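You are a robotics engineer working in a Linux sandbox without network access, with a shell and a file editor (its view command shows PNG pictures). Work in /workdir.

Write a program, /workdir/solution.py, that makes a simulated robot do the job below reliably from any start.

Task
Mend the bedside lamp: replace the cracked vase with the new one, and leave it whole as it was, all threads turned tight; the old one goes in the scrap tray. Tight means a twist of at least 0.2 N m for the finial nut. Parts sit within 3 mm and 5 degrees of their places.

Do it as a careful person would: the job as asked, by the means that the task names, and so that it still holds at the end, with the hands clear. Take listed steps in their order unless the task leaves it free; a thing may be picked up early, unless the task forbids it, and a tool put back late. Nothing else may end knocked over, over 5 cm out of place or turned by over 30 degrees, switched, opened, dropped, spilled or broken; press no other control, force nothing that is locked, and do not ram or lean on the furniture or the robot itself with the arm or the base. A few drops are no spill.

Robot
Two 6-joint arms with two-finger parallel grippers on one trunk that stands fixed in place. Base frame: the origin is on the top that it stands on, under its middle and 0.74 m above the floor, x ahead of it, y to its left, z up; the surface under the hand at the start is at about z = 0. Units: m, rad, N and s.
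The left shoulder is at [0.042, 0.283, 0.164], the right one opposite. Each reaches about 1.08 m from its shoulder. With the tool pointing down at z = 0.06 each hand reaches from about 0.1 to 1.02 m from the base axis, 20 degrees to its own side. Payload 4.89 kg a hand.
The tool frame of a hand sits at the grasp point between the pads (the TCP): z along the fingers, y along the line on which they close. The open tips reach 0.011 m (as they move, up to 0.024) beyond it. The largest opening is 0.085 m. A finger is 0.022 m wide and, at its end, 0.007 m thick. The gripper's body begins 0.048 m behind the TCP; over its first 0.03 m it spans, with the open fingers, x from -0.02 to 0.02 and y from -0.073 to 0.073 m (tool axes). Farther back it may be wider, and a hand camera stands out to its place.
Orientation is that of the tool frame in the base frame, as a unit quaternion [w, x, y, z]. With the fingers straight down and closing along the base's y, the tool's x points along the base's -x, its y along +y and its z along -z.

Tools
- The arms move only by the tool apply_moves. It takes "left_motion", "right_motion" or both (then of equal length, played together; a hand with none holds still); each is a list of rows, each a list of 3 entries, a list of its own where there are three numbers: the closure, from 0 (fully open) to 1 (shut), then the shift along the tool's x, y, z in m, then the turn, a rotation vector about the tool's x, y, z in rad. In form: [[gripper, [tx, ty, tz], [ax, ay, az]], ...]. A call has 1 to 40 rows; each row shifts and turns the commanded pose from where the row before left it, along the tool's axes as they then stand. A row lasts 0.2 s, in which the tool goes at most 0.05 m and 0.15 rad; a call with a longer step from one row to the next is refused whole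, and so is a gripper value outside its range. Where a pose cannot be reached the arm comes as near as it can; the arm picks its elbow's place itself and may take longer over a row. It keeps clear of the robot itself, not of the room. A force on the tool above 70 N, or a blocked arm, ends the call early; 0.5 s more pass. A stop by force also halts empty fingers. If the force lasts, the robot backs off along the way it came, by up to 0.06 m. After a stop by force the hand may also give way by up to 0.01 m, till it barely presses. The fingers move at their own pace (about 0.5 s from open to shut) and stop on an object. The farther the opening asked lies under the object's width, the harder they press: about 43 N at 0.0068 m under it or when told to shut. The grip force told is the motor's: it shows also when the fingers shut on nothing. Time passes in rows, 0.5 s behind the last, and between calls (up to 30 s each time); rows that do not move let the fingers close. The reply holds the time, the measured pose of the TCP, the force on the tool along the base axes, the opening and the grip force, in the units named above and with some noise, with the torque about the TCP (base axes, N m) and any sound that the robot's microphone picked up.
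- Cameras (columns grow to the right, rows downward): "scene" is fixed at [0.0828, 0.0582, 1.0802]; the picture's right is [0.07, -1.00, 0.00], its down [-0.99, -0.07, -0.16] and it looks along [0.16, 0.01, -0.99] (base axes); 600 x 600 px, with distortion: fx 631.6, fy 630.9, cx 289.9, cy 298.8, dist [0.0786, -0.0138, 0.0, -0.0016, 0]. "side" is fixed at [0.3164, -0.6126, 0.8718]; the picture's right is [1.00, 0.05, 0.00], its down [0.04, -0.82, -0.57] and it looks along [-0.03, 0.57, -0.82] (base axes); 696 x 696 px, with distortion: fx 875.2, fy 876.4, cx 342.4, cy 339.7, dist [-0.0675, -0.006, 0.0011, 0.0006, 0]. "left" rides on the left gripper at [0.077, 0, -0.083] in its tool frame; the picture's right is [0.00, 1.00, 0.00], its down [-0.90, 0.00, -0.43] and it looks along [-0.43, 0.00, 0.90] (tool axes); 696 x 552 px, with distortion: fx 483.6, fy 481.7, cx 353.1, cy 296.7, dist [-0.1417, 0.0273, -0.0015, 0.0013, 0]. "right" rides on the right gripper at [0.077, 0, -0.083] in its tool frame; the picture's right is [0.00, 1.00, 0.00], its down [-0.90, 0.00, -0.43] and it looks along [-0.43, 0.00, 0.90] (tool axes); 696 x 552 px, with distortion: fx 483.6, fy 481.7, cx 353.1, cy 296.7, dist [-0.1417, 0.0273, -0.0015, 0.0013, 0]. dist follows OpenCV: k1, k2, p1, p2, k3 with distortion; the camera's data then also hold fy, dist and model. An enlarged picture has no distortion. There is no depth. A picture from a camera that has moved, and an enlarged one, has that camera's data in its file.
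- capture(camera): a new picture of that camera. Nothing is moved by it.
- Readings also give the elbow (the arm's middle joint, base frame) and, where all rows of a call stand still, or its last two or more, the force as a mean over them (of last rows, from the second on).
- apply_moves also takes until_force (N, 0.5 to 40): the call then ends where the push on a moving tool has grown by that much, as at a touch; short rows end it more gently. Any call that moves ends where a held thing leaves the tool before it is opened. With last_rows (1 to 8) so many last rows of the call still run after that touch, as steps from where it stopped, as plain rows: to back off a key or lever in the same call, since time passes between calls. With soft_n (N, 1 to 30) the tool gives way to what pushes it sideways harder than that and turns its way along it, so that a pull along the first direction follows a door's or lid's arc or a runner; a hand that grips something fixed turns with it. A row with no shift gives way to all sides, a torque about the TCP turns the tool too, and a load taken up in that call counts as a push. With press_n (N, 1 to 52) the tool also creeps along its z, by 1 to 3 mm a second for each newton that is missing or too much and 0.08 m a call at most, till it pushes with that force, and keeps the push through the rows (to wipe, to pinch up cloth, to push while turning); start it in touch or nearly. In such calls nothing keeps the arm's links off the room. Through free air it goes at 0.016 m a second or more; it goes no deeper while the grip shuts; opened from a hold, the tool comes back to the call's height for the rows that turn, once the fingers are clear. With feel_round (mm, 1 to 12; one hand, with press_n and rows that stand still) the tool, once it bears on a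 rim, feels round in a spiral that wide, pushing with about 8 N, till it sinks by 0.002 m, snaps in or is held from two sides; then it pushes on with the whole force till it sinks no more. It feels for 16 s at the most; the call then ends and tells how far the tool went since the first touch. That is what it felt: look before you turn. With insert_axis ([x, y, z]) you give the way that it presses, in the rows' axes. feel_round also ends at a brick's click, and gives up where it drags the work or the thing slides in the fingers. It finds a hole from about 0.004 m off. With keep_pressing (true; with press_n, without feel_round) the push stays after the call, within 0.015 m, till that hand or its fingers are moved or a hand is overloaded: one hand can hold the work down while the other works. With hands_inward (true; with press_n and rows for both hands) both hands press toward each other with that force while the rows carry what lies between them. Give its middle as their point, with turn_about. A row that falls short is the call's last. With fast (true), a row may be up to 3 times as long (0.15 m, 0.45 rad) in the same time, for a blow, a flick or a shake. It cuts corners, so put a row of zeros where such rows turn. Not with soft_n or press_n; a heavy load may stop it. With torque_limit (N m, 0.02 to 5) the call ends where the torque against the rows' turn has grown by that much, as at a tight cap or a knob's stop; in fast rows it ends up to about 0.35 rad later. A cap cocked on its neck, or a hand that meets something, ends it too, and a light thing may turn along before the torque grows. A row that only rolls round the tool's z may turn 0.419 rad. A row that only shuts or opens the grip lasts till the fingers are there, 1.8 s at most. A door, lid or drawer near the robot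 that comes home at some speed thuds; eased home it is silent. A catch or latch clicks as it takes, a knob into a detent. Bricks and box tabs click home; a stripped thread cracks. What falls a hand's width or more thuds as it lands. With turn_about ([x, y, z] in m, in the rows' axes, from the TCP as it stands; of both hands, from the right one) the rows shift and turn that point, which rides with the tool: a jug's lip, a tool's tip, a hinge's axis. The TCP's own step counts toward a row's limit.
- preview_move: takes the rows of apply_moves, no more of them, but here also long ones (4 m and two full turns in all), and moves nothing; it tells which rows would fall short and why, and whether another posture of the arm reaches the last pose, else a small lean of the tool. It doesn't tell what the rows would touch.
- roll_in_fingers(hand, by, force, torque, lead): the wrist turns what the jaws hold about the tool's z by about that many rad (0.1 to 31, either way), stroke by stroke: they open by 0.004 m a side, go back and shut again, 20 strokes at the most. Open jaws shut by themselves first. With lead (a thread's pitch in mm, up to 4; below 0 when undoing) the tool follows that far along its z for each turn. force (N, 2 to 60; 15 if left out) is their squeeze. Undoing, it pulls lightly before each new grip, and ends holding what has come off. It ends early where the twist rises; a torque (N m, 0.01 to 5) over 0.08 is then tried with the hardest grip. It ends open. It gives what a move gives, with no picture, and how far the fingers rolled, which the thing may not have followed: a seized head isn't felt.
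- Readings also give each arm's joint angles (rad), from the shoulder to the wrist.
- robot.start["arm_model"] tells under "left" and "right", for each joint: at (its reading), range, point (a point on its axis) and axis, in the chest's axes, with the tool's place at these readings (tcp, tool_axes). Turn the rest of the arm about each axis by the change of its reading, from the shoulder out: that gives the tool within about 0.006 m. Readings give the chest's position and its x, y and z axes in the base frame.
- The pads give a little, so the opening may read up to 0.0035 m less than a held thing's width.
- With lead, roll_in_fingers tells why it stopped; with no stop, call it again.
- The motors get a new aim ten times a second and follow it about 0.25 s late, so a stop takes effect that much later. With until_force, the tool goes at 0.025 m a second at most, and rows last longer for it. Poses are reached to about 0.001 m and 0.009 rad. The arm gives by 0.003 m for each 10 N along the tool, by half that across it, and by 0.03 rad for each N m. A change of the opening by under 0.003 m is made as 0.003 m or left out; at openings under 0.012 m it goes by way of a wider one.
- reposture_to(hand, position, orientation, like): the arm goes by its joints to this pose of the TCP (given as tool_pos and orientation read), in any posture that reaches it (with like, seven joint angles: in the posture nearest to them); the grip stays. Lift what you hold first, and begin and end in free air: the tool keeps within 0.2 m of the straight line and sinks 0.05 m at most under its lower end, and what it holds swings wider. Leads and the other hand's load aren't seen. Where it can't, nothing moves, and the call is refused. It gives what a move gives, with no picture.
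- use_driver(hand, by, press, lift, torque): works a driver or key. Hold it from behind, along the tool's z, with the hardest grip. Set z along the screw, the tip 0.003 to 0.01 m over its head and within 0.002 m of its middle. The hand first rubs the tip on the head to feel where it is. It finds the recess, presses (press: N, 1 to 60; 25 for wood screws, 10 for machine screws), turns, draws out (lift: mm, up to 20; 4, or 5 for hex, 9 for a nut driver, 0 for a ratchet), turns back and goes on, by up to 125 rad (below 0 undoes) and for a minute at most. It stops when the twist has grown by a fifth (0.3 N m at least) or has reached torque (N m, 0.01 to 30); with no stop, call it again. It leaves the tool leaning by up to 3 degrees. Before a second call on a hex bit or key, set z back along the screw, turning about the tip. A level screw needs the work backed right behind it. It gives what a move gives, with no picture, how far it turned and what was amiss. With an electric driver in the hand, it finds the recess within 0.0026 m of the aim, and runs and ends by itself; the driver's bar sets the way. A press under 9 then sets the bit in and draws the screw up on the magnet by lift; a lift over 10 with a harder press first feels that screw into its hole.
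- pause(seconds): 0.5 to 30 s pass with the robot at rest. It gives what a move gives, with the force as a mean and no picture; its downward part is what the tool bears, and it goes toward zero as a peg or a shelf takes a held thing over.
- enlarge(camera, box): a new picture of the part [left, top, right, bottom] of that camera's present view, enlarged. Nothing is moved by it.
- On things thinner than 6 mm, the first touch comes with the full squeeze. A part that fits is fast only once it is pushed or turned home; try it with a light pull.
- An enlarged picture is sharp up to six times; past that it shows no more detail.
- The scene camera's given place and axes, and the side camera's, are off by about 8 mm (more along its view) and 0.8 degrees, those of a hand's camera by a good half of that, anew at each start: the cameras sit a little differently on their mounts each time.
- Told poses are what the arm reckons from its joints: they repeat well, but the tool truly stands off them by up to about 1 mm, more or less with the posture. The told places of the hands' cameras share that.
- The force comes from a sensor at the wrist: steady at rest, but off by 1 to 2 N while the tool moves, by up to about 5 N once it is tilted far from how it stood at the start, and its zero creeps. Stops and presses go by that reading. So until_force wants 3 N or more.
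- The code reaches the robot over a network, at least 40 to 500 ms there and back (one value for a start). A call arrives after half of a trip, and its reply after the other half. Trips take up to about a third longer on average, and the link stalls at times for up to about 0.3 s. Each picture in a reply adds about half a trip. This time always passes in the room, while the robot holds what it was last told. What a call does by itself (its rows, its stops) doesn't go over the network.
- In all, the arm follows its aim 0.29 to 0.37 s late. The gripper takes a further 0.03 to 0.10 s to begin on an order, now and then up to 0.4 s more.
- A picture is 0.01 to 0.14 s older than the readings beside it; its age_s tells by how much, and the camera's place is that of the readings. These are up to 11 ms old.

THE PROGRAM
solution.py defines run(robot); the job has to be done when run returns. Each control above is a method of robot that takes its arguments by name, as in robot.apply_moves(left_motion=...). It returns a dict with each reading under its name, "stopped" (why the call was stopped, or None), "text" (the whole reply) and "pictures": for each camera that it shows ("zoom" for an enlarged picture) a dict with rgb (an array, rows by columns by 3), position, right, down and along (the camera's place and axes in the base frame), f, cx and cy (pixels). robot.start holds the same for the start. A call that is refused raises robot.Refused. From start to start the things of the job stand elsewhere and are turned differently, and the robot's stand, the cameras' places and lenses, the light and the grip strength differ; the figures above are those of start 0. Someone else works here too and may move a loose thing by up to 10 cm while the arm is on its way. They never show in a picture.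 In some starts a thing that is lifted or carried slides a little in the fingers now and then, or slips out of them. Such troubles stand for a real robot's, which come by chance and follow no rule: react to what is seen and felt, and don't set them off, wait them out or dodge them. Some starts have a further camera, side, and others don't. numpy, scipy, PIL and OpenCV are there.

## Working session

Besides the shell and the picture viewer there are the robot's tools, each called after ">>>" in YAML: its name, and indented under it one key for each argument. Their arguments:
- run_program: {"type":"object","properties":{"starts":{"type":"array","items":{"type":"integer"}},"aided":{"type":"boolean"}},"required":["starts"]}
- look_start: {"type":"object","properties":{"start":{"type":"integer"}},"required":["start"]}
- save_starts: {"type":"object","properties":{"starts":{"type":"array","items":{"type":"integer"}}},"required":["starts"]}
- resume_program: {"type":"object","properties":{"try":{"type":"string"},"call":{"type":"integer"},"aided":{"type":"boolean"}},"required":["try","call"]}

Start 0 reads:
time: 0.0
left_tool_pos: [0.411, 0.2382, 0.4863]
left_orientation: [0.001, -0.002, 1.0, 0.001]
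left_force: [0.2, 0.0, -0.3]
left_wrist_torque: [0.0, 0.02, 0.0]
left_grip_width: 0.0851
left_grip_force: 0.0
left_joint angles: [0.133, -0.216, 0.0, 1.398, 1.183, 1.573, 0.136]
left_elbow: [-0.0309, 0.425, 0.579]
right_tool_pos: [0.3784, -0.089, 0.4379]
right_orientation: [0.0, 0.0, 1.0, 0.0]
right_force: [0.1, 0.3, 0.4]
right_wrist_torque: [-0.03, 0.02, 0.0]
right_grip_width: 0.0851
right_grip_force: 0.0
right_joint angles: [0.51, -0.099, 0.0, 1.431, 1.333, 1.571, 0.51]
right_elbow: [0.0201, -0.4339, 0.5872]
chest position: [0.0001, -0.0001, 0.1638]
chest axes: [[1.0, -0.0002, 0.0], [0.0002, 1.0, 0.0], [0.0, 0.0, 1.0]]
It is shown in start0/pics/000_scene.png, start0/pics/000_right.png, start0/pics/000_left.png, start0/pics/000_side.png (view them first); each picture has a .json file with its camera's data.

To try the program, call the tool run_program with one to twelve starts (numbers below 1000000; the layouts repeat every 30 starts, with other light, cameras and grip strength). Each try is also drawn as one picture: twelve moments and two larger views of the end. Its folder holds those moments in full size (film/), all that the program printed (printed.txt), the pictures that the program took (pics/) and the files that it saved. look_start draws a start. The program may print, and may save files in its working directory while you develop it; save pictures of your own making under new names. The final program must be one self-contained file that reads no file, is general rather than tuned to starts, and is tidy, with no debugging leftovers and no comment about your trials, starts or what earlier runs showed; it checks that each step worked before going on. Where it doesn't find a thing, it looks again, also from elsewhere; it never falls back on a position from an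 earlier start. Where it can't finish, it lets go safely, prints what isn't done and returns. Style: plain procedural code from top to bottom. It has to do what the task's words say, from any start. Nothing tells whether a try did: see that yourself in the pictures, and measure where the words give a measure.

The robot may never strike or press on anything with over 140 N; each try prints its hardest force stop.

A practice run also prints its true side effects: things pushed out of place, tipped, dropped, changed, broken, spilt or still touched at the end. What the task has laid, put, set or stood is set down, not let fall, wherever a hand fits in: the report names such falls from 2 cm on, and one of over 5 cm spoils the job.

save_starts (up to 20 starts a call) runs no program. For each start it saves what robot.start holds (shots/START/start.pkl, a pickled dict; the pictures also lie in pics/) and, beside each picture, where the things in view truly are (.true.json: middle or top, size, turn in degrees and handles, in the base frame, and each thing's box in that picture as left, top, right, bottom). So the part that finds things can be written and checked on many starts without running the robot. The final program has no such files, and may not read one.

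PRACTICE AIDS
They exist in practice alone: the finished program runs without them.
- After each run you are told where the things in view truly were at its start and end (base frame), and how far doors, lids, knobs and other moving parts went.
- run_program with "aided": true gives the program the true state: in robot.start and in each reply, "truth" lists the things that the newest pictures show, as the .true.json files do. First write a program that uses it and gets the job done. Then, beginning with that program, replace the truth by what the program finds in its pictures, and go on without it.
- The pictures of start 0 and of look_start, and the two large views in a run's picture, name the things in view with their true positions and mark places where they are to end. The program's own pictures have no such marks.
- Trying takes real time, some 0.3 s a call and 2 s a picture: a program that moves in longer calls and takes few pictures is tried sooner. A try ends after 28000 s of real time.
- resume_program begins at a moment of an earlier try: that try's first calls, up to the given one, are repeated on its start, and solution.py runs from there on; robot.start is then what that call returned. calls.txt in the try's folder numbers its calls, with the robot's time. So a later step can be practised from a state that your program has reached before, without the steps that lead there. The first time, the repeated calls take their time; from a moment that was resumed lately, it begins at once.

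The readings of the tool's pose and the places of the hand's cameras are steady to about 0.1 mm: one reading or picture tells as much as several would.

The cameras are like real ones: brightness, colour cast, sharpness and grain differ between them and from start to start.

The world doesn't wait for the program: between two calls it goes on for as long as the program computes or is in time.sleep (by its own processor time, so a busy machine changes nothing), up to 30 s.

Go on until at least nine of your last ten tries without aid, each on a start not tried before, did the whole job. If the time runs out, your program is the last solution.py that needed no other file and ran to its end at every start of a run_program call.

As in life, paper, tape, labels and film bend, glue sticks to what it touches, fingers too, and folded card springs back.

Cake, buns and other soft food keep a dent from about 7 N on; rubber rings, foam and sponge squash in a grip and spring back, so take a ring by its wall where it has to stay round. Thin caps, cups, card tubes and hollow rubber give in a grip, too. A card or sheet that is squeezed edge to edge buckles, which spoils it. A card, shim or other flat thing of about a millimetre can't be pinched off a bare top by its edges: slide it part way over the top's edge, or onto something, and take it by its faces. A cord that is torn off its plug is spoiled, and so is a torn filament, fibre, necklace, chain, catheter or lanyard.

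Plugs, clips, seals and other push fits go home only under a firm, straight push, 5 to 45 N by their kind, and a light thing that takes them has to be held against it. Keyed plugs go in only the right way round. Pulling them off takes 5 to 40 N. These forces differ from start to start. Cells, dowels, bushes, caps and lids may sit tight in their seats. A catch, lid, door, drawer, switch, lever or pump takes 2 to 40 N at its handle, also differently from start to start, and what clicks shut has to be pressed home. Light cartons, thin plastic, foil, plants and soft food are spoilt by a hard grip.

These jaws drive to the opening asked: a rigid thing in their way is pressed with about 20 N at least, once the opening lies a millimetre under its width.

```bash
cd /workdir; ls -laR . | head -50; cat start0/pics/*.json; nproc; free -g; python3 -V
```

```text
.:
total 16
drwxr-xr-x  4 agent agent 4096 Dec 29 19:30 .
drwxr-xr-x 22 root  root  4096 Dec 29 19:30 ..
drwxr-xr-x  2 agent agent 4096 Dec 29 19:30 pics
drwxr-xr-x  3 agent agent 4096 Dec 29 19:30 start0

./pics:
total 8
drwxr-xr-x 2 agent agent 4096 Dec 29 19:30 .
drwxr-xr-x 4 agent agent 4096 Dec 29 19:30 ..

./start0:
total 12
drwxr-xr-x 3 agent agent 4096 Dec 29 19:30 .
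drwxr-xr-x 4 agent agent 4096 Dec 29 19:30 ..
drwxr-xr-x 2 agent agent 4096 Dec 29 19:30 pics

./start0/pics:
total 2040
drwxr-xr-x 2 agent agent   4096 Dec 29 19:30 .
drwxr-xr-x 3 agent agent   4096 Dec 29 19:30 ..
-rw-r--r-- 1 agent agent    274 Jan  1  1970 000_left.json
-rw-r--r-- 1 agent agent 453378 Jan  1  1970 000_left.png
-rw-r--r-- 1 agent agent    275 Jan  1  1970 000_right.json
-rw-r--r-- 1 agent agent 453580 Jan  1  1970 000_right.png
-rw-r--r-- 1 agent agent    273 Jan  1  1970 000_scene.json
-rw-r--r-- 1 agent agent 481145 Jan  1  1970 000_scene.png
-rw-r--r-- 1 agent agent    276 Jan  1  1970 000_side.json
-rw-r--r-- 1 agent agent 668922 Jan  1  1970 000_side.png
{"position": [0.3337, 0.2374, 0.5686], "right": [-0.0028, 1.0, 0.0026], "down": [0.9012, 0.0014, 0.4335], "along": [0.4335, 0.0036, -0.9012], "f": 483.6, "cx": 353.1, "cy": 296.7, "fy": 481.7, "dist": [-0.1417, 0.0273, -0.0015, 0.0013, 0], "model": "radial", "age_s": 0.126}{"position": [0.3012, -0.0889, 0.5206], "right": [0.0007, 1.0, 0.0018], "down": [0.9019, -0.0015, 0.4321], "along": [0.4321, 0.0013, -0.9019], "f": 483.6, "cx": 353.1, "cy": 296.7, "fy": 481.7, "dist": [-0.1417, 0.0273, -0.0015, 0.0013, 0], "model": "radial", "age_s": 0.129}{"position": [0.0828, 0.0582, 1.0802], "right": [0.0721, -0.9974, 0.0], "down": [-0.9851, -0.0712, -0.1564], "along": [0.156, 0.0113, -0.9877], "f": 631.6, "cx": 289.9, "cy": 298.8, "fy": 630.9, "dist": [0.0786, -0.0138, 0.0, -0.0016, 0], "model": "radial", "age_s": 0.128}{"position": [0.3164, -0.6126, 0.8718], "right": [0.9989, 0.0479, 0.0], "down": [0.0394, -0.8227, -0.5671], "along": [-0.0271, 0.5665, -0.8236], "f": 875.2, "cx": 342.4, "cy": 339.7, "fy": 876.4, "dist": [-0.0675, -0.006, 0.0011, 0.0006, 0], "model": "radial", "age_s": 0.118}2
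               total        used        free      shared  buff/cache   available
Mem:               3           0           3           0           0           3
Swap:              0           0           0
Python 3.13.15
```

View /workdir/start0/pics/000_scene.png

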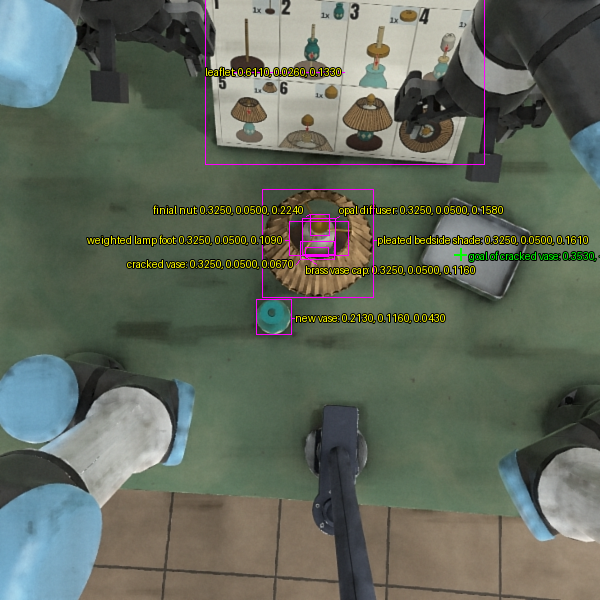

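View /workdir/start0/pics/000_side.png

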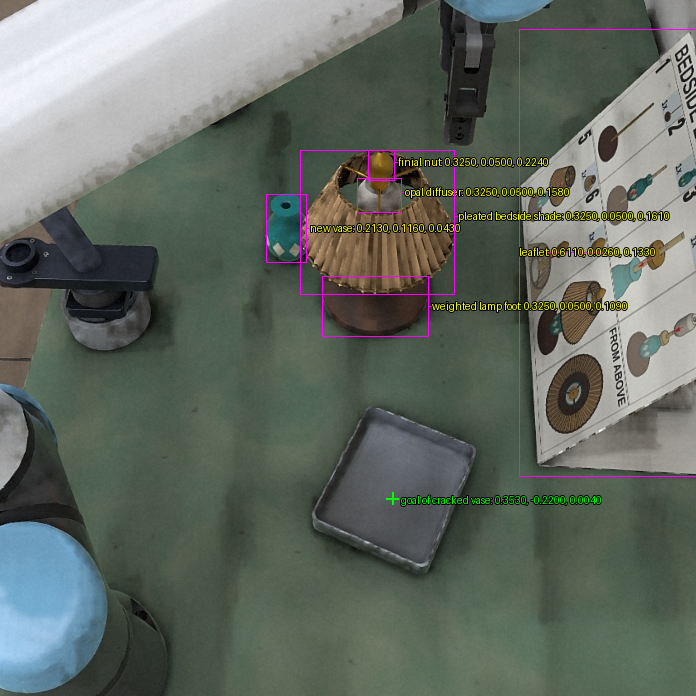

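View /workdir/start0/pics/000_left.png

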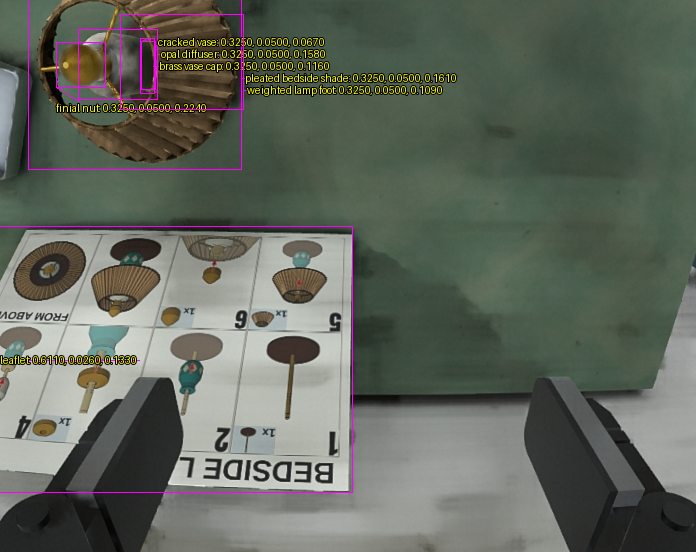

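View /workdir/start0/pics/000_right.png

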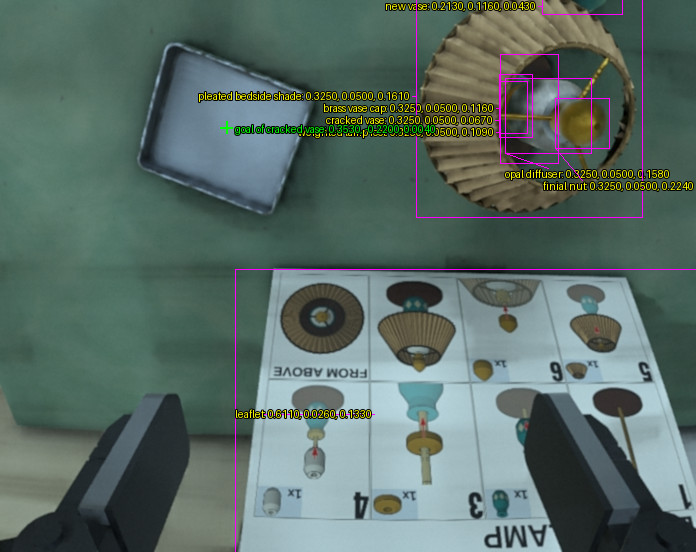

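>>> save_starts:
  starts: [0,1,2,3,4,5,6,7,8,9,10,11,12,13,14,15,16,17,18,19]

```text
shots/0: start.pkl, pics/000_scene.true.json, pics/000_right.true.json, pics/000_left.true.json, pics/000_side.true.json
shots/1: start.pkl, pics/000_scene.true.json, pics/000_right.true.json, pics/000_left.true.json, pics/000_side.true.json
shots/2: start.pkl, pics/000_scene.true.json, pics/000_right.true.json, pics/000_left.true.json, pics/000_side.true.json
shots/3: start.pkl, pics/000_scene.true.json, pics/000_right.true.json, pics/000_left.true.json, pics/000_side.true.json
shots/4: start.pkl, pics/000_scene.true.json, pics/000_right.true.json, pics/000_left.true.json, pics/000_side.true.json
shots/5: start.pkl, pics/000_scene.true.json, pics/000_right.true.json, pics/000_left.true.json, pics/000_side.true.json
shots/6: start.pkl, pics/000_scene.true.json, pics/000_right.true.json, pics/000_left.true.json, pics/000_side.true.json
shots/7: start.pkl, pics/000_scene.true.json, pics/000_right.true.json, pics/000_left.true.json, pics/000_side.true.json
shots/8: start.pkl, pics/000_scene.true.json, pics/000_right.true.json, pics/000_left.true.json, pics/000_side.true.json
shots/9: start.pkl, pics/000_scene.true.json, pics/000_right.true.json, pics/000_left.true.json, pics/000_side.true.json
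shots/10: start.pkl, pics/000_scene.true.json, pics/000_right.true.json, pics/000_left.true.json, pics/000_side.true.json
shots/11: start.pkl, pics/000_scene.true.json, pics/000_right.true.json, pics/000_left.true.json, pics/000_side.true.json
shots/12: start.pkl, pics/000_scene.true.json, pics/000_right.true.json, pics/000_left.true.json, pics/000_side.true.json
shots/13: start.pkl, pics/000_scene.true.json, pics/000_right.true.json, pics/000_left.true.json, pics/000_side.true.json
shots/14: start.pkl, pics/000_scene.true.json, pics/000_right.true.json, pics/000_left.true.json, pics/000_side.true.json
shots/15: start.pkl, pics/000_scene.true.json, pics/000_right.true.json, pics/000_left.true.json, pics/000_side.true.json
shots/16: start.pkl, pics/000_scene.true.json, pics/000_right.true.json, pics/000_left.true.json, pics/000_side.true.json
shots/17: start.pkl, pics/000_scene.true.json, pics/000_right.true.json, pics/000_left.true.json, pics/000_side.true.json
shots/18: start.pkl, pics/000_scene.true.json, pics/000_right.true.json, pics/000_left.true.json, pics/000_side.true.json
shots/19: start.pkl, pics/000_scene.true.json, pics/000_right.true.json, pics/000_left.true.json, pics/000_side.true.json
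```

>>> save_starts:
  starts: [20,21,22,23,24,25,26,27,28,29]

```text
shots/20: start.pkl, pics/000_scene.true.json, pics/000_right.true.json, pics/000_left.true.json, pics/000_side.true.json
shots/21: start.pkl, pics/000_scene.true.json, pics/000_right.true.json, pics/000_left.true.json, pics/000_side.true.json
shots/22: start.pkl, pics/000_scene.true.json, pics/000_right.true.json, pics/000_left.true.json, pics/000_side.true.json
shots/23: start.pkl, pics/000_scene.true.json, pics/000_right.true.json, pics/000_left.true.json, pics/000_side.true.json
shots/24: start.pkl, pics/000_scene.true.json, pics/000_right.true.json, pics/000_left.true.json, pics/000_side.true.json
shots/25: start.pkl, pics/000_scene.true.json, pics/000_right.true.json, pics/000_left.true.json, pics/000_side.true.json
shots/26: start.pkl, pics/000_scene.true.json, pics/000_right.true.json, pics/000_left.true.json, pics/000_side.true.json
shots/27: start.pkl, pics/000_scene.true.json, pics/000_right.true.json, pics/000_left.true.json, pics/000_side.true.json
shots/28: start.pkl, pics/000_scene.true.json, pics/000_right.true.json, pics/000_left.true.json, pics/000_side.true.json
shots/29: start.pkl, pics/000_scene.true.json, pics/000_right.true.json, pics/000_left.true.json, pics/000_side.true.json
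```

```bash
cd /workdir; ls -R shots/0 shots/1; cat shots/0/pics/000_scene.true.json; echo; cat shots/0/pics/000_side.true.json; python3 -c "
import pickle
s=pickle.load(open('shots/0/start.pkl','rb'))
for k,v in s.items():
    if k=='pictures':
        for c,p in v.items(): print(c,{a:(b if a!='rgb' else b.shape) for a,b in p.items()})
    else: print(k,':',v)
"; pip list 2>/dev/null
```

```text
shots/0:
pics
start.pkl

shots/0/pics:
000_left.json
000_left.png
000_left.true.json
000_right.json
000_right.png
000_right.true.json
000_scene.json
000_scene.png
000_scene.true.json
000_side.json
000_side.png
000_side.true.json

shots/1:
pics
start.pkl

shots/1/pics:
000_left.json
000_left.png
000_left.true.json
000_right.json
000_right.png
000_right.true.json
000_scene.json
000_scene.png
000_scene.true.json
000_side.json
000_side.png
000_side.true.json
{"time_s": 0.0, "things": [{"name": "new vase", "centre": [0.213, 0.116, 0.043], "size": [0.057, 0.054, 0.085], "yaw": 1.0, "tilt": 0, "foot_top_z": [0.0, 0.085], "box": [256, 299, 291, 334]}, {"name": "brass vase cap", "centre": [0.325, 0.05, 0.116], "size": [0.042, 0.04, 0.014], "yaw": -90.0, "tilt": 0, "foot_top_z": [0.109, 0.123], "box": [305, 247, 328, 256]}, {"name": "opal diffuser", "centre": [0.325, 0.05, 0.158], "size": [0.048, 0.046, 0.07], "yaw": -90.0, "tilt": 0, "foot_top_z": [0.123, 0.193], "box": [302, 218, 335, 254]}, {"name": "pleated bedside shade", "centre": [0.325, 0.05, 0.161], "size": [0.174, 0.174, 0.096], "yaw": -90.0, "tilt": 0, "foot_top_z": [0.113, 0.209], "box": [262, 189, 373, 297]}, {"name": "finial nut", "centre": [0.325, 0.05, 0.224], "size": [0.027, 0.027, 0.03], "yaw": -90.0, "tilt": 0, "foot_top_z": [0.209, 0.239], "box": [310, 214, 329, 235]}, {"name": "cracked vase", "centre": [0.325, 0.05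, 0.067], "size": [0.057, 0.054, 0.085], "yaw": -90.0, "tilt": 0, "foot_top_z": [0.024, 0.109], "box": [300, 241, 334, 259]}, {"name": "old scrap", "top": [0.353, -0.22, 0.004], "size": [0.144, 0.124], "yaw": -113.0}, {"name": "leaflet", "centre": [0.611, 0.026, 0.133], "size": [0.42, 0.193, 0.265], "yaw": -92.0, "tilt": 0, "foot_top_z": [0.0, 0.265], "box": [205, -14, 484, 164]}, {"name": "weighted lamp foot", "centre": [0.325, 0.05, 0.109], "size": [0.132, 0.132, 0.219], "yaw": -90.0, "tilt": 0, "foot_top_z": [0.0, 0.219], "box": [289, 221, 348, 255]}]}
{"time_s": 0.0, "things": [{"name": "new vase", "centre": [0.213, 0.116, 0.043], "size": [0.057, 0.054, 0.085], "yaw": 1.0, "tilt": 0, "foot_top_z": [0.0, 0.085], "box": [266, 194, 306, 262]}, {"name": "brass vase cap", "centre": [0.325, 0.05, 0.116], "size": [0.042, 0.04, 0.014], "yaw": -90.0, "tilt": 0, "foot_top_z": [0.109, 0.123]}, {"name": "opal diffuser", "centre": [0.325, 0.05, 0.158], "size": [0.048, 0.046, 0.07], "yaw": -90.0, "tilt": 0, "foot_top_z": [0.123, 0.193], "box": [357, 178, 401, 212]}, {"name": "pleated bedside shade", "centre": [0.325, 0.05, 0.161], "size": [0.174, 0.174, 0.096], "yaw": -90.0, "tilt": 0, "foot_top_z": [0.113, 0.209], "box": [300, 150, 454, 294]}, {"name": "finial nut", "centre": [0.325, 0.05, 0.224], "size": [0.027, 0.027, 0.03], "yaw": -90.0, "tilt": 0, "foot_top_z": [0.209, 0.239], "box": [368, 150, 394, 180]}, {"name": "cracked vase", "centre": [0.325, 0.05, 0.067], "size": [0.057, 0.054, 0.085], "yaw": -90.0, "tilt": 0, "foot_top_z": [0.024, 0.109]}, {"name": "old scrap", "top": [0.353, -0.22, 0.004], "size": [0.144, 0.124], "yaw": -113.0}, {"name": "leaflet", "centre": [0.611, 0.026, 0.133], "size": [0.42, 0.193, 0.265], "yaw": -92.0, "tilt": 0, "foot_top_z": [0.0, 0.265], "box":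 [519, 29, 704, 476]}, {"name": "weighted lamp foot", "centre": [0.325, 0.05, 0.109], "size": [0.132, 0.132, 0.219], "yaw": -90.0, "tilt": 0, "foot_top_z": [0.0, 0.219], "box": [322, 276, 428, 336]}]}stopped : None
text : time: 0.0
left_tool_pos: [0.411, 0.2382, 0.4863]
left_orientation: [0.001, -0.002, 1.0, 0.001]
left_force: [0.2, 0.0, -0.3]
left_wrist_torque: [0.0, 0.02, 0.0]
left_grip_width: 0.0851
left_grip_force: 0.0
left_joint angles: [0.133, -0.216, 0.0, 1.398, 1.183, 1.573, 0.136]
left_elbow: [-0.0309, 0.425, 0.579]
right_tool_pos: [0.3784, -0.089, 0.4379]
right_orientation: [0.0, 0.0, 1.0, 0.0]
right_force: [0.1, 0.3, 0.4]
right_wrist_torque: [-0.03, 0.02, 0.0]
right_grip_width: 0.0851
right_grip_force: 0.0
right_joint angles: [0.51, -0.099, 0.0, 1.431, 1.333, 1.571, 0.51]
right_elbow: [0.0201, -0.4339, 0.5872]
chest position: [0.0001, -0.0001, 0.1638]
chest axes: [[1.0, -0.0002, 0.0], [0.0002, 1.0, 0.0], [0.0, 0.0, 1.0]]
time : 0.0
left_tool_pos : [0.411, 0.2382, 0.4863]
left_orientation : [0.001, -0.002, 1.0, 0.001]
left_force : [0.2, 0.0, -0.3]
left_wrist_torque : [0.0, 0.02, 0.0]
left_grip_width : 0.0851
left_grip_force : 0.0
left_joint angles : [0.133, -0.216, 0.0, 1.398, 1.183, 1.573, 0.136]
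left_elbow : [-0.0309, 0.425, 0.579]
right_tool_pos : [0.3784, -0.089, 0.4379]
right_orientation : [0.0, 0.0, 1.0, 0.0]
right_force : [0.1, 0.3, 0.4]
right_wrist_torque : [-0.03, 0.02, 0.0]
right_grip_width : 0.0851
right_grip_force : 0.0
right_joint angles : [0.51, -0.099, 0.0, 1.431, 1.333, 1.571, 0.51]
right_elbow : [0.0201, -0.4339, 0.5872]
chest position : [0.0001, -0.0001, 0.1638]
chest axes : [[1.0, -0.0002, 0.0], [0.0002, 1.0, 0.0], [0.0, 0.0, 1.0]]
scene {'position': array([0.0828, 0.0582, 1.0802]), 'right': array([ 0.0721, -0.9974,  0.    ]), 'down': array([-0.9851, -0.0712, -0.1564]), 'along': array([ 0.156 ,  0.0113, -0.9877]), 'f': 631.6, 'cx': 289.9, 'cy': 298.8, 'fy': 630.9, 'dist': array([ 0.0786, -0.0138,  0.    , -0.0016,  0.    ]), 'model': 'radial', 'age_s': 0.128, 'rgb': (600, 600, 3)}
right {'position': array([ 0.3012, -0.0889,  0.5206]), 'right': array([7.0e-04, 1.0e+00, 1.8e-03]), 'down': array([ 0.9019, -0.0015,  0.4321]), 'along': array([ 0.4321,  0.0013, -0.9019]), 'f': 483.6, 'cx': 353.1, 'cy': 296.7, 'fy': 481.7, 'dist': array([-0.1417,  0.0273, -0.0015,  0.0013,  0.    ]), 'model': 'radial', 'age_s': 0.129, 'rgb': (552, 696, 3)}
left {'position': array([0.3337, 0.2374, 0.5686]), 'right': array([-0.0028,  1.    ,  0.0026]), 'down': array([0.9012, 0.0014, 0.4335]), 'along': array([ 0.4335,  0.0036, -0.9012]), 'f': 483.6, 'cx': 353.1, 'cy': 296.7, 'fy': 481.7, 'dist': array([-0.1417,  0.0273, -0.0015,  0.0013,  0.    ]), 'model': 'radial', 'age_s': 0.126, 'rgb': (552, 696, 3)}
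side {'position': array([ 0.3164, -0.6126,  0.8718]), 'right': array([0.9989, 0.0479, 0.    ]), 'down': array([ 0.0394, -0.8227, -0.5671]), 'along': array([-0.0271,  0.5665, -0.8236]), 'f': 875.2, 'cx': 342.4, 'cy': 339.7, 'fy': 876.4, 'dist': array([-0.0675, -0.006 ,  0.0011,  0.0006,  0.    ]), 'model': 'radial', 'age_s': 0.118, 'rgb': (696, 696, 3)}
arm_model : {'left': {'at': [0.13299, -0.21677, 0.00017, 1.39801, 1.18368, 1.57219, 0.13614], 'range': [[-2.96706, 2.96706], [-1.65806, 1.95477], [0.0, 0.0], [0.03491, 2.86234], [-1.15192, 4.76475], [-2.96706, 2.96706], [-3.05433, 3.05433]], 'point': [[0.06, 0.42, 0.0], [0.0417, 0.2832, 0.0], [0.0417, 0.2832, 0.0], [-0.0315, 0.4252, 0.4151], [0.3279, 0.3771, 0.564], [0.3111, 0.2512, 0.564], [0.4104, 0.238, 0.4642]], 'axis': [[0.0, 0.0, -1.0], [0.1327, 0.9912, 0.0], [0.0, 0.0, 0.0], [0.1327, 0.9912, 0.0], [-0.1327, -0.9912, 0.0], [0.9912, -0.1327, 0.0024], [-0.0026, -0.001, 1.0]], 'slides': [False, False, False, False, False, False, False], 'tcp': [0.4108, 0.2382, 0.3222], 'tool_axes': [[-1.0, -0.0031, -0.0026], [-0.0031, 1.0, 0.001], [0.0026, 0.001, -1.0]]}, 'right': {'at': [0.50876, -0.09896, 0.0, 1.43082, 1.33273, 1.57062, 0.50911], 'range': [[-2.96706, 2.96706], [-1.65806, 1.95477], [0.0, 0.0], [0.03491, 2.86234], [-1.15192, 4.76475], [-2.96706, 2.96706], [-3.05433, 3.05433]], 'point': [[0.06, -0.42, 0.0], [-0.0072, -0.2995, 0.0], [-0.0072, -0.2995, 0.0], [0.0199, -0.4343, 0.423], [0.3526, -0.2488, 0.5157], [0.2907, -0.1379, 0.5157], [0.3781, -0.0891, 0.4158]], 'axis': [[0.0, 0.0, 1.0], [-0.4871, 0.8733, 0.0], [0.0, 0.0, 0.0], [-0.4871, 0.8733, 0.0], [0.4871, -0.8733, 0.0], [-0.8733, -0.4871, -0.0009], [0.0007, 0.0005, -1.0]], 'slides': [False, False, False, False, False, False, False], 'tcp': [0.3782, -0.0891, 0.2738],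 'tool_axes': [[-1.0, 0.0003, -0.0007], [0.0003, 1.0, 0.0005], [0.0007, 0.0005, -1.0]]}}
```

```bash
cd /workdir; cat > summ.py <<'E'
import json,pickle,numpy as np,glob
for s in range(30):
    th={}
    for f in glob.glob(f'shots/{s}/pics/*.true.json'):
        for t in json.load(open(f))['things']: th[t['name']]=t
    st=pickle.load(open(f'shots/{s}/start.pkl','rb'))
    print('==',s,list(st['pictures']),st['left_tool_pos'],st['right_tool_pos'],st['chest position'], st['pictures']['scene']['position'])
    for n,t in sorted(th.items()):
        print('   ',n,t.get('centre',t.get('top')),t['size'],t['yaw'],t.get('foot_top_z'))
E
python3 summ.py | head -150
```

```text
== 0 ['scene', 'right', 'left', 'side'] [0.411, 0.2382, 0.4863] [0.3784, -0.089, 0.4379] [0.0001, -0.0001, 0.1638] [0.0828 0.0582 1.0802]
    brass vase cap [0.325, 0.05, 0.116] [0.042, 0.04, 0.014] -90.0 [0.109, 0.123]
    cracked vase [0.325, 0.05, 0.067] [0.057, 0.054, 0.085] -90.0 [0.024, 0.109]
    finial nut [0.325, 0.05, 0.224] [0.027, 0.027, 0.03] -90.0 [0.209, 0.239]
    leaflet [0.611, 0.026, 0.133] [0.42, 0.193, 0.265] -92.0 [0.0, 0.265]
    new vase [0.213, 0.116, 0.043] [0.057, 0.054, 0.085] 1.0 [0.0, 0.085]
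    old scrap [0.353, -0.22, 0.004] [0.144, 0.124] -113.0 None
    opal diffuser [0.325, 0.05, 0.158] [0.048, 0.046, 0.07] -90.0 [0.123, 0.193]
    pleated bedside shade [0.325, 0.05, 0.161] [0.174, 0.174, 0.096] -90.0 [0.113, 0.209]
    weighted lamp foot [0.325, 0.05, 0.109] [0.132, 0.132, 0.219] -90.0 [0.0, 0.219]
== 1 ['scene', 'right', 'left', 'side'] [0.5232, 0.2023, 0.3846] [0.4456, -0.1648, 0.4343] [-0.0, 0.0, 0.1642] [ 0.1584 -0.1095  1.0962]
    brass vase cap [0.325, 0.0, 0.116] [0.042, 0.04, 0.014] -90.0 [0.109, 0.123]
    cracked vase [0.325, 0.0, 0.067] [0.057, 0.054, 0.085] -90.0 [0.024, 0.109]
    finial nut [0.325, 0.0, 0.224] [0.027, 0.027, 0.03] -90.0 [0.209, 0.239]
    leaflet [0.534, 0.086, 0.133] [0.42, 0.193, 0.265] -89.0 [0.0, 0.265]
    new vase [0.284, 0.235, 0.043] [0.057, 0.054, 0.085] -161.0 [0.0, 0.085]
    old scrap [0.386, -0.319, 0.004] [0.144, 0.124] -113.0 None
    opal diffuser [0.325, 0.0, 0.158] [0.048, 0.046, 0.07] -90.0 [0.123, 0.193]
    pleated bedside shade [0.325, 0.0, 0.161] [0.174, 0.174, 0.096] -90.0 [0.113, 0.209]
== 2 ['scene', 'right', 'left', 'side'] [0.4688, 0.3082, 0.4343] [0.3612, -0.1426, 0.4771] [0.0001, -0.0, 0.1642] [-0.1035 -0.0192  0.8284]
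    cracked vase [0.225, 0.05, 0.067] [0.057, 0.054, 0.085] -90.0 [0.024, 0.109]
    finial nut [0.225, 0.05, 0.224] [0.027, 0.027, 0.03] -90.0 [0.209, 0.239]
    leaflet [0.499, 0.112, 0.133] [0.42, 0.193, 0.265] -95.0 [0.0, 0.265]
    new vase [0.041, 0.115, 0.043] [0.057, 0.054, 0.085] 47.0 [0.0, 0.085]
    old scrap [0.307, -0.263, 0.004] [0.144, 0.124] -85.0 None
    opal diffuser [0.225, 0.05, 0.158] [0.048, 0.046, 0.07] -90.0 [0.123, 0.193]
    pleated bedside shade [0.225, 0.05, 0.161] [0.174, 0.174, 0.096] -90.0 [0.113, 0.209]
== 3 ['scene', 'right', 'left', 'side'] [0.4448, 0.3418, 0.4212] [0.4688, -0.0741, 0.3844] [0.0001, 0.0, 0.1639] [0.3488 0.199  1.0696]
    cracked vase [0.275, 0.1, 0.067] [0.057, 0.054, 0.085] -90.0 [0.024, 0.109]
    finial nut [0.275, 0.1, 0.224] [0.027, 0.027, 0.03] -90.0 [0.209, 0.239]
    leaflet [0.534, 0.121, 0.133] [0.42, 0.193, 0.265] -91.0 [0.0, 0.265]
    new vase [0.328, 0.209, 0.043] [0.057, 0.054, 0.085] -178.0 [0.0, 0.085]
    old scrap [0.385, -0.217, 0.004] [0.144, 0.124] -86.0 None
    opal diffuser [0.275, 0.1, 0.158] [0.048, 0.046, 0.07] -90.0 [0.123, 0.193]
    pleated bedside shade [0.275, 0.1, 0.161] [0.174, 0.174, 0.096] -90.0 [0.113, 0.209]
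    scrap tray [0.385, -0.217, 0.015] [0.15, 0.13, 0.03] -86.0 [0.0, 0.03]
== 4 ['scene', 'right', 'left', 'side'] [0.454, 0.1402, 0.4064] [0.4312, -0.1977, 0.4363] [0.0001, 0.0001, 0.1638] [0.361  0.1291 1.0145]
    brass vase cap [0.325, 0.0, 0.116] [0.042, 0.04, 0.014] -90.0 [0.109, 0.123]
    cracked vase [0.325, 0.0, 0.067] [0.057, 0.054, 0.085] -90.0 [0.024, 0.109]
    finial nut [0.325, 0.0, 0.224] [0.027, 0.027, 0.03] -90.0 [0.209, 0.239]
    leaflet [0.618, -0.032, 0.133] [0.42, 0.193, 0.265] -93.0 [0.0, 0.265]
    new vase [0.243, 0.144, 0.043] [0.057, 0.054, 0.085] 172.0 [0.0, 0.085]
    old scrap [0.377, -0.208, 0.004] [0.144, 0.124] -125.0 None
    opal diffuser [0.325, 0.0, 0.158] [0.048, 0.046, 0.07] -90.0 [0.123, 0.193]
    pleated bedside shade [0.325, 0.0, 0.161] [0.174, 0.174, 0.096] -90.0 [0.113, 0.209]
    scrap tray [0.377, -0.208, 0.015] [0.15, 0.13, 0.03] -125.0 [0.0, 0.03]
    weighted lamp foot [0.325, 0.0, 0.109] [0.132, 0.132, 0.219] -90.0 [0.0, 0.219]
== 5 ['scene', 'right', 'left', 'side'] [0.4373, 0.3519, 0.4794] [0.5551, -0.0809, 0.3843] [0.0001, 0.0001, 0.1642] [0.2729 0.1628 1.1402]
    cracked vase [0.275, 0.1, 0.067] [0.057, 0.054, 0.085] -90.0 [0.024, 0.109]
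    finial nut [0.275, 0.1, 0.224] [0.027, 0.027, 0.03] -90.0 [0.209, 0.239]
    leaflet [0.586, 0.089, 0.133] [0.42, 0.193, 0.265] -88.0 [0.0, 0.265]
    new vase [0.143, 0.214, 0.043] [0.057, 0.054, 0.085] 141.0 [0.0, 0.085]
    old scrap [0.4, -0.23, 0.004] [0.144, 0.124] -92.0 None
    opal diffuser [0.275, 0.1, 0.158] [0.048, 0.046, 0.07] -90.0 [0.123, 0.193]
    pleated bedside shade [0.275, 0.1, 0.161] [0.174, 0.174, 0.096] -90.0 [0.113, 0.209]
    scrap tray [0.4, -0.23, 0.015] [0.15, 0.13, 0.03] -92.0 [0.0, 0.03]
== 6 ['scene', 'right', 'left', 'side'] [0.5181, 0.3558, 0.3846] [0.4712, -0.0544, 0.465] [-0.0, -0.0, 0.1639] [ 0.005  -0.0976  1.1027]
    brass vase cap [0.325, 0.1, 0.116] [0.042, 0.04, 0.014] -90.0 [0.109, 0.123]
    cracked vase [0.325, 0.1, 0.067] [0.057, 0.054, 0.085] -90.0 [0.024, 0.109]
    finial nut [0.325, 0.1, 0.224] [0.027, 0.027, 0.03] -90.0 [0.209, 0.239]
    leaflet [0.63, 0.014, 0.133] [0.42, 0.193, 0.265] -84.0 [0.0, 0.265]
    new vase [0.076, 0.211, 0.043] [0.057, 0.054, 0.085] -114.0 [0.0, 0.085]
    old scrap [0.388, -0.121, 0.004] [0.144, 0.124] -97.0 None
    opal diffuser [0.325, 0.1, 0.158] [0.048, 0.046, 0.07] -90.0 [0.123, 0.193]
    pleated bedside shade [0.325, 0.1, 0.161] [0.174, 0.174, 0.096] -90.0 [0.113, 0.209]
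== 7 ['scene', 'right', 'left', 'side'] [0.5034, 0.5007, 0.422] [0.3872, -0.0297, 0.458] [0.0002, -0.0, 0.1641] [-1.3830e-01  1.1000e-03  1.1071e+00]
    brass vase cap [0.275, 0.1, 0.116] [0.042, 0.04, 0.014] -90.0 [0.109, 0.123]
    cracked vase [0.275, 0.1, 0.067] [0.057, 0.054, 0.085] -90.0 [0.024, 0.109]
    finial nut [0.275, 0.1, 0.224] [0.027, 0.027, 0.03] -90.0 [0.209, 0.239]
    leaflet [0.531, 0.052, 0.133] [0.42, 0.193, 0.265] -78.0 [0.0, 0.265]
    new vase [0.106, 0.134, 0.043] [0.057, 0.054, 0.085] -151.0 [0.0, 0.085]
    old scrap [0.258, -0.11, 0.004] [0.144, 0.124] -91.0 None
    opal diffuser [0.275, 0.1, 0.158] [0.048, 0.046, 0.07] -90.0 [0.123, 0.193]
    pleated bedside shade [0.275, 0.1, 0.161] [0.174, 0.174, 0.096] -90.0 [0.113, 0.209]
== 8 ['scene', 'right', 'left', 'side'] [0.3936, 0.3996, 0.4568] [0.3886, 0.0056, 0.4492] [-0.0001, -0.0001, 0.1639] [-0.0784 -0.0048  1.0187]
    brass vase cap [0.275, 0.1, 0.116] [0.042, 0.04, 0.014] -90.0 [0.109, 0.123]
    cracked vase [0.275, 0.1, 0.067] [0.057, 0.054, 0.085] -90.0 [0.024, 0.109]
    finial nut [0.275, 0.1, 0.224] [0.027, 0.027, 0.03] -90.0 [0.209, 0.239]
    new vase [0.204, 0.221, 0.043] [0.057, 0.054, 0.085] -32.0 [0.0, 0.085]
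    old scrap [0.228, -0.107, 0.004] [0.144, 0.124] -121.0 None
    opal diffuser [0.275, 0.1, 0.158] [0.048, 0.046, 0.07] -90.0 [0.123, 0.193]
    pleated bedside shade [0.275, 0.1, 0.161] [0.174, 0.174, 0.096] -90.0 [0.113, 0.209]
== 9 ['scene', 'right', 'left', 'side'] [0.4581, 0.1231, 0.4204] [0.4731, -0.3017, 0.4463] [0.0, 0.0, 0.164] [-0.0486 -0.245   1.1116]
    brass vase cap [0.325, 0.0, 0.116] [0.042, 0.04, 0.014] -90.0 [0.109, 0.123]
    cracked vase [0.325, 0.0, 0.067] [0.057, 0.054, 0.085] -90.0 [0.024, 0.109]
    finial nut [0.325, 0.0, 0.224] [0.027, 0.027, 0.03] -90.0 [0.209, 0.239]
    leaflet [0.561, -0.004, 0.133] [0.42, 0.193, 0.265] -86.0 [0.0, 0.265]
    new vase [0.134, 0.016, 0.043] [0.057, 0.054, 0.085] 42.0 [0.0, 0.085]
    old scrap [0.465, -0.339, 0.004] [0.144, 0.124] -59.0 None
    opal diffuser [0.325, 0.0, 0.158] [0.048, 0.046, 0.07] -90.0 [0.123, 0.193]
    pleated bedside shade [0.325, 0.0, 0.161] [0.174, 0.174, 0.096] -90.0 [0.113, 0.209]
    scrap tray [0.465, -0.339, 0.015] [0.15, 0.13, 0.03] -59.0 [0.0, 0.03]
    weighted lamp foot [0.325, 0.0, 0.109] [0.132, 0.132, 0.219] -90.0 [0.0, 0.219]
== 10 ['scene', 'right', 'left', 'side'] [0.4655, 0.4257, 0.4428] [0.379, -0.0841, 0.4519] [-0.0, -0.0, 0.164] [0.3613 0.2277 1.0983]
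    cracked vase [0.325, 0.1, 0.067] [0.057, 0.054, 0.085] -90.0 [0.024, 0.109]
    finial nut [0.325, 0.1, 0.224] [0.027, 0.027, 0.03] -90.0 [0.209, 0.239]
    leaflet [0.603, 0.048, 0.133] [0.42, 0.193, 0.265] -85.0 [0.0, 0.265]
    new vase [0.278, 0.301, 0.043] [0.057, 0.054, 0.085] 132.0 [0.0, 0.085]
    old scrap [0.327, -0.165, 0.004] [0.144, 0.124] -63.0 None
    opal diffuser [0.325, 0.1, 0.158] [0.048, 0.046, 0.07] -90.0 [0.123, 0.193]
    pleated bedside shade [0.325, 0.1, 0.161] [0.174, 0.174, 0.096] -90.0 [0.113, 0.209]
== 11 ['scene', 'right', 'left', 'side'] [0.4588, 0.3877, 0.4854] [0.4688, -0.0736, 0.4233] [-0.0001, 0.0001, 0.164] [ 0.0857 -0.114   1.1864]
    brass vase cap [0.275, 0.1, 0.116] [0.042, 0.04, 0.014] -90.0 [0.109, 0.123]
    cracked vase [0.275, 0.1, 0.067] [0.057, 0.054, 0.085] -90.0 [0.024, 0.109]
    finial nut [0.275, 0.1, 0.224] [0.027, 0.027, 0.03] -90.0 [0.209, 0.239]
    leaflet [0.562, 0.097, 0.133] [0.42, 0.193, 0.265] -82.0 [0.0, 0.265]
    new vase [0.081, 0.197, 0.043] [0.057, 0.054, 0.085] 154.0 [0.0, 0.085]
    old scrap [0.395, -0.23, 0.004] [0.144, 0.124] -88.0 None
    opal diffuser [0.275, 0.1, 0.158] [0.048, 0.046, 0.07] -90.0 [0.123, 0.193]
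    pleated bedside shade [0.275, 0.1, 0.161] [0.174, 0.174, 0.096] -90.0 [0.113, 0.209]
== 12 ['scene', 'right', 'left', 'side'] [0.4835, 0.2841, 0.4172] [0.4465, -0.1624, 0.4354] [0.0001, 0.0001, 0.1639] [-0.0938 -0.1182  1.0735]
    finial nut [0.325, 0.05, 0.224] [0.027, 0.027, 0.03] -90.0 [0.209, 0.239]
    leaflet [0.565, 0.012, 0.133] [0.42, 0.193, 0.265] -82.0 [0.0, 0.265]
    new vase [0.178, 0.27, 0.043] [0.057, 0.054, 0.085] -169.0 [0.0, 0.085]
    old scrap [0.327, -0.291, 0.004] [0.144, 0.124] -116.0 None
    opal diffuser [0.325, 0.05, 0.158] [0.048, 0.046, 0.07] -90.0 [0.123, 0.193]
    pleated bedside shade [0.325, 0.05, 0.161] [0.174, 0.174, 0.096] -90.0 [0.113, 0.209]
== 13 ['scene', 'right', 'left', 'side'] [0.4513, 0.3332, 0.4401] [0.4714, -0.0564, 0.3932] [-0.0001, 0.0001, 0.164] [ 0.0088 -0.2237  1.0353]
    cracked vase [0.275, 0.1, 0.067] [0.057, 0.054, 0.085] -90.0 [0.024, 0.109]
    finial nut [0.275, 0.1, 0.224] [0.027, 0.027, 0.03] -90.0 [0.209, 0.239]
    leaflet [0.535, 0.126, 0.133] [0.42, 0.193, 0.265] -76.0 [0.0, 0.265]
    new vase [0.26, 0.239, 0.043] [0.057, 0.054, 0.085] 126.0 [0.0, 0.085]
    old scrap [0.39, -0.225, 0.004] [0.144, 0.124] -95.0 None
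    opal diffuser [0.275, 0.1, 0.158] [0.048, 0.046, 0.07] -90.0 [0.123, 0.193]
    pleated bedside shade [0.275, 0.1, 0.161] [0.174, 0.174, 0.096] -90.0 [0.113, 0.209]
    scrap tray [0.39, -0.225, 0.015] [0.15, 0.13, 0.03] -95.0 [0.0, 0.03]
== 14 ['scene', 'right', 'left', 'side'] [0.5024, 0.3478, 0.4311] [0.4623, -0.1056, 0.4176] [0.0001, -0.0001, 0.164] [-0.0921  0.008   0.8352]
    cracked vase [0.275, 0.05, 0.067] [0.057, 0.054, 0.085] -90.0 [0.024, 0.109]
    finial nut [0.275, 0.05, 0.224] [0.027, 0.027, 0.03] -90.0 [0.209, 0.239]
    leaflet [0.565, 0.016, 0.133] [0.42, 0.193, 0.265] -98.0 [0.0, 0.265]
    new vase [0.178, 0.206, 0.043] [0.057, 0.054, 0.085] -145.0 [0.0, 0.085]
    old scrap [0.315, -0.182, 0.004] [0.144, 0.124] -123.0 None
    opal diffuser [0.275, 0.05, 0.158] [0.048, 0.046, 0.07] -90.0 [0.123, 0.193]
    pleated bedside shade [0.275, 0.05, 0.161] [0.174, 0.174, 0.096] -90.0 [0.113, 0.209]
    scrap tray [0.315, -0.182, 0.015] [0.15, 0.13, 0.03] -123.0 [0.0, 0.03]
== 15 ['scene', 'right', 'left', 'side'] [0.4226, 0.3682, 0.4847] [0.4728, -0.0469, 0.4554] [0.0, -0.0002, 0.164] [-0.064   0.0211  1.0648]
    brass vase cap [0.275, 0.1, 0.116] [0.042, 0.04, 0.014] -90.0 [0.109, 0.123]
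    cracked vase [0.275, 0.1, 0.067] [0.057, 0.054, 0.085] -90.0 [0.024, 0.109]
    finial nut [0.275, 0.1, 0.224] [0.027, 0.027, 0.03] -90.0 [0.209, 0.239]
    leaflet [0.564, 0.109, 0.133] [0.42, 0.193, 0.265] -85.0 [0.0, 0.265]
    new vase [0.248, 0.228, 0.043] [0.057, 0.054, 0.085] 86.0 [0.0, 0.085]
    old scrap [0.255, -0.164, 0.004] [0.144, 0.124] -60.0 None
    opal diffuser [0.275, 0.1, 0.158] [0.048, 0.046, 0.07] -90.0 [0.123, 0.193]
    pleated bedside shade [0.275, 0.1, 0.161] [0.174, 0.174, 0.096] -90.0 [0.113, 0.209]
== 16 ['scene', 'right', 'left', 'side'] [0.5011, 0.4137, 0.4146] [0.4739, -0.0184, 0.3932] [0.0, -0.0, 0.164] [0.1106 0.1096 1.1368]
    cracked vase [0.275, 0.1, 0.067] [0.057, 0.054, 0.085] -90.0 [0.024, 0.109]
    finial nut [0.275, 0.1, 0.224] [0.027, 0.027, 0.03] -90.0 [0.209, 0.239]
    leaflet [0.491, 0.021, 0.133] [0.42, 0.193, 0.265] -88.0 [0.0, 0.265]
    new vase [0.141, 0.214, 0.043] [0.057, 0.054, 0.085] 99.0 [0.0, 0.085]
    old scrap [0.288, -0.148, 0.004] [0.144, 0.124] -87.0 None
```

```bash
cd /workdir; cat > mont.py <<'E'
import pickle,numpy as np,cv2,sys
cam=sys.argv[1]; ss=[int(a) for a in sys.argv[3:]]
ims=[]
for s in ss:
    st=pickle.load(open(f'shots/{s}/start.pkl','rb'))
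    im=st['pictures'][cam]['rgb'][:,:,::-1].copy() if cam in st['pictures'] else np.zeros((10,10,3),np.uint8)
    im=cv2.resize(im,(400,400),interpolation=cv2.INTER_AREA)
    cv2.putText(im,str(s),(5,25),0,0.8,(0,255,255),2)
    ims.append(im)
while len(ims)%5: ims.append(ims[0]*0)
cv2.imwrite(sys.argv[2],np.vstack([np.hstack(ims[i:i+5]) for i in range(0,len(ims),5)]))
E
mkdir -p v; python3 mont.py scene v/a.png $(seq 0 14); python3 mont.py scene v/b.png $(seq 15 29)
```

```text
(no output)
```

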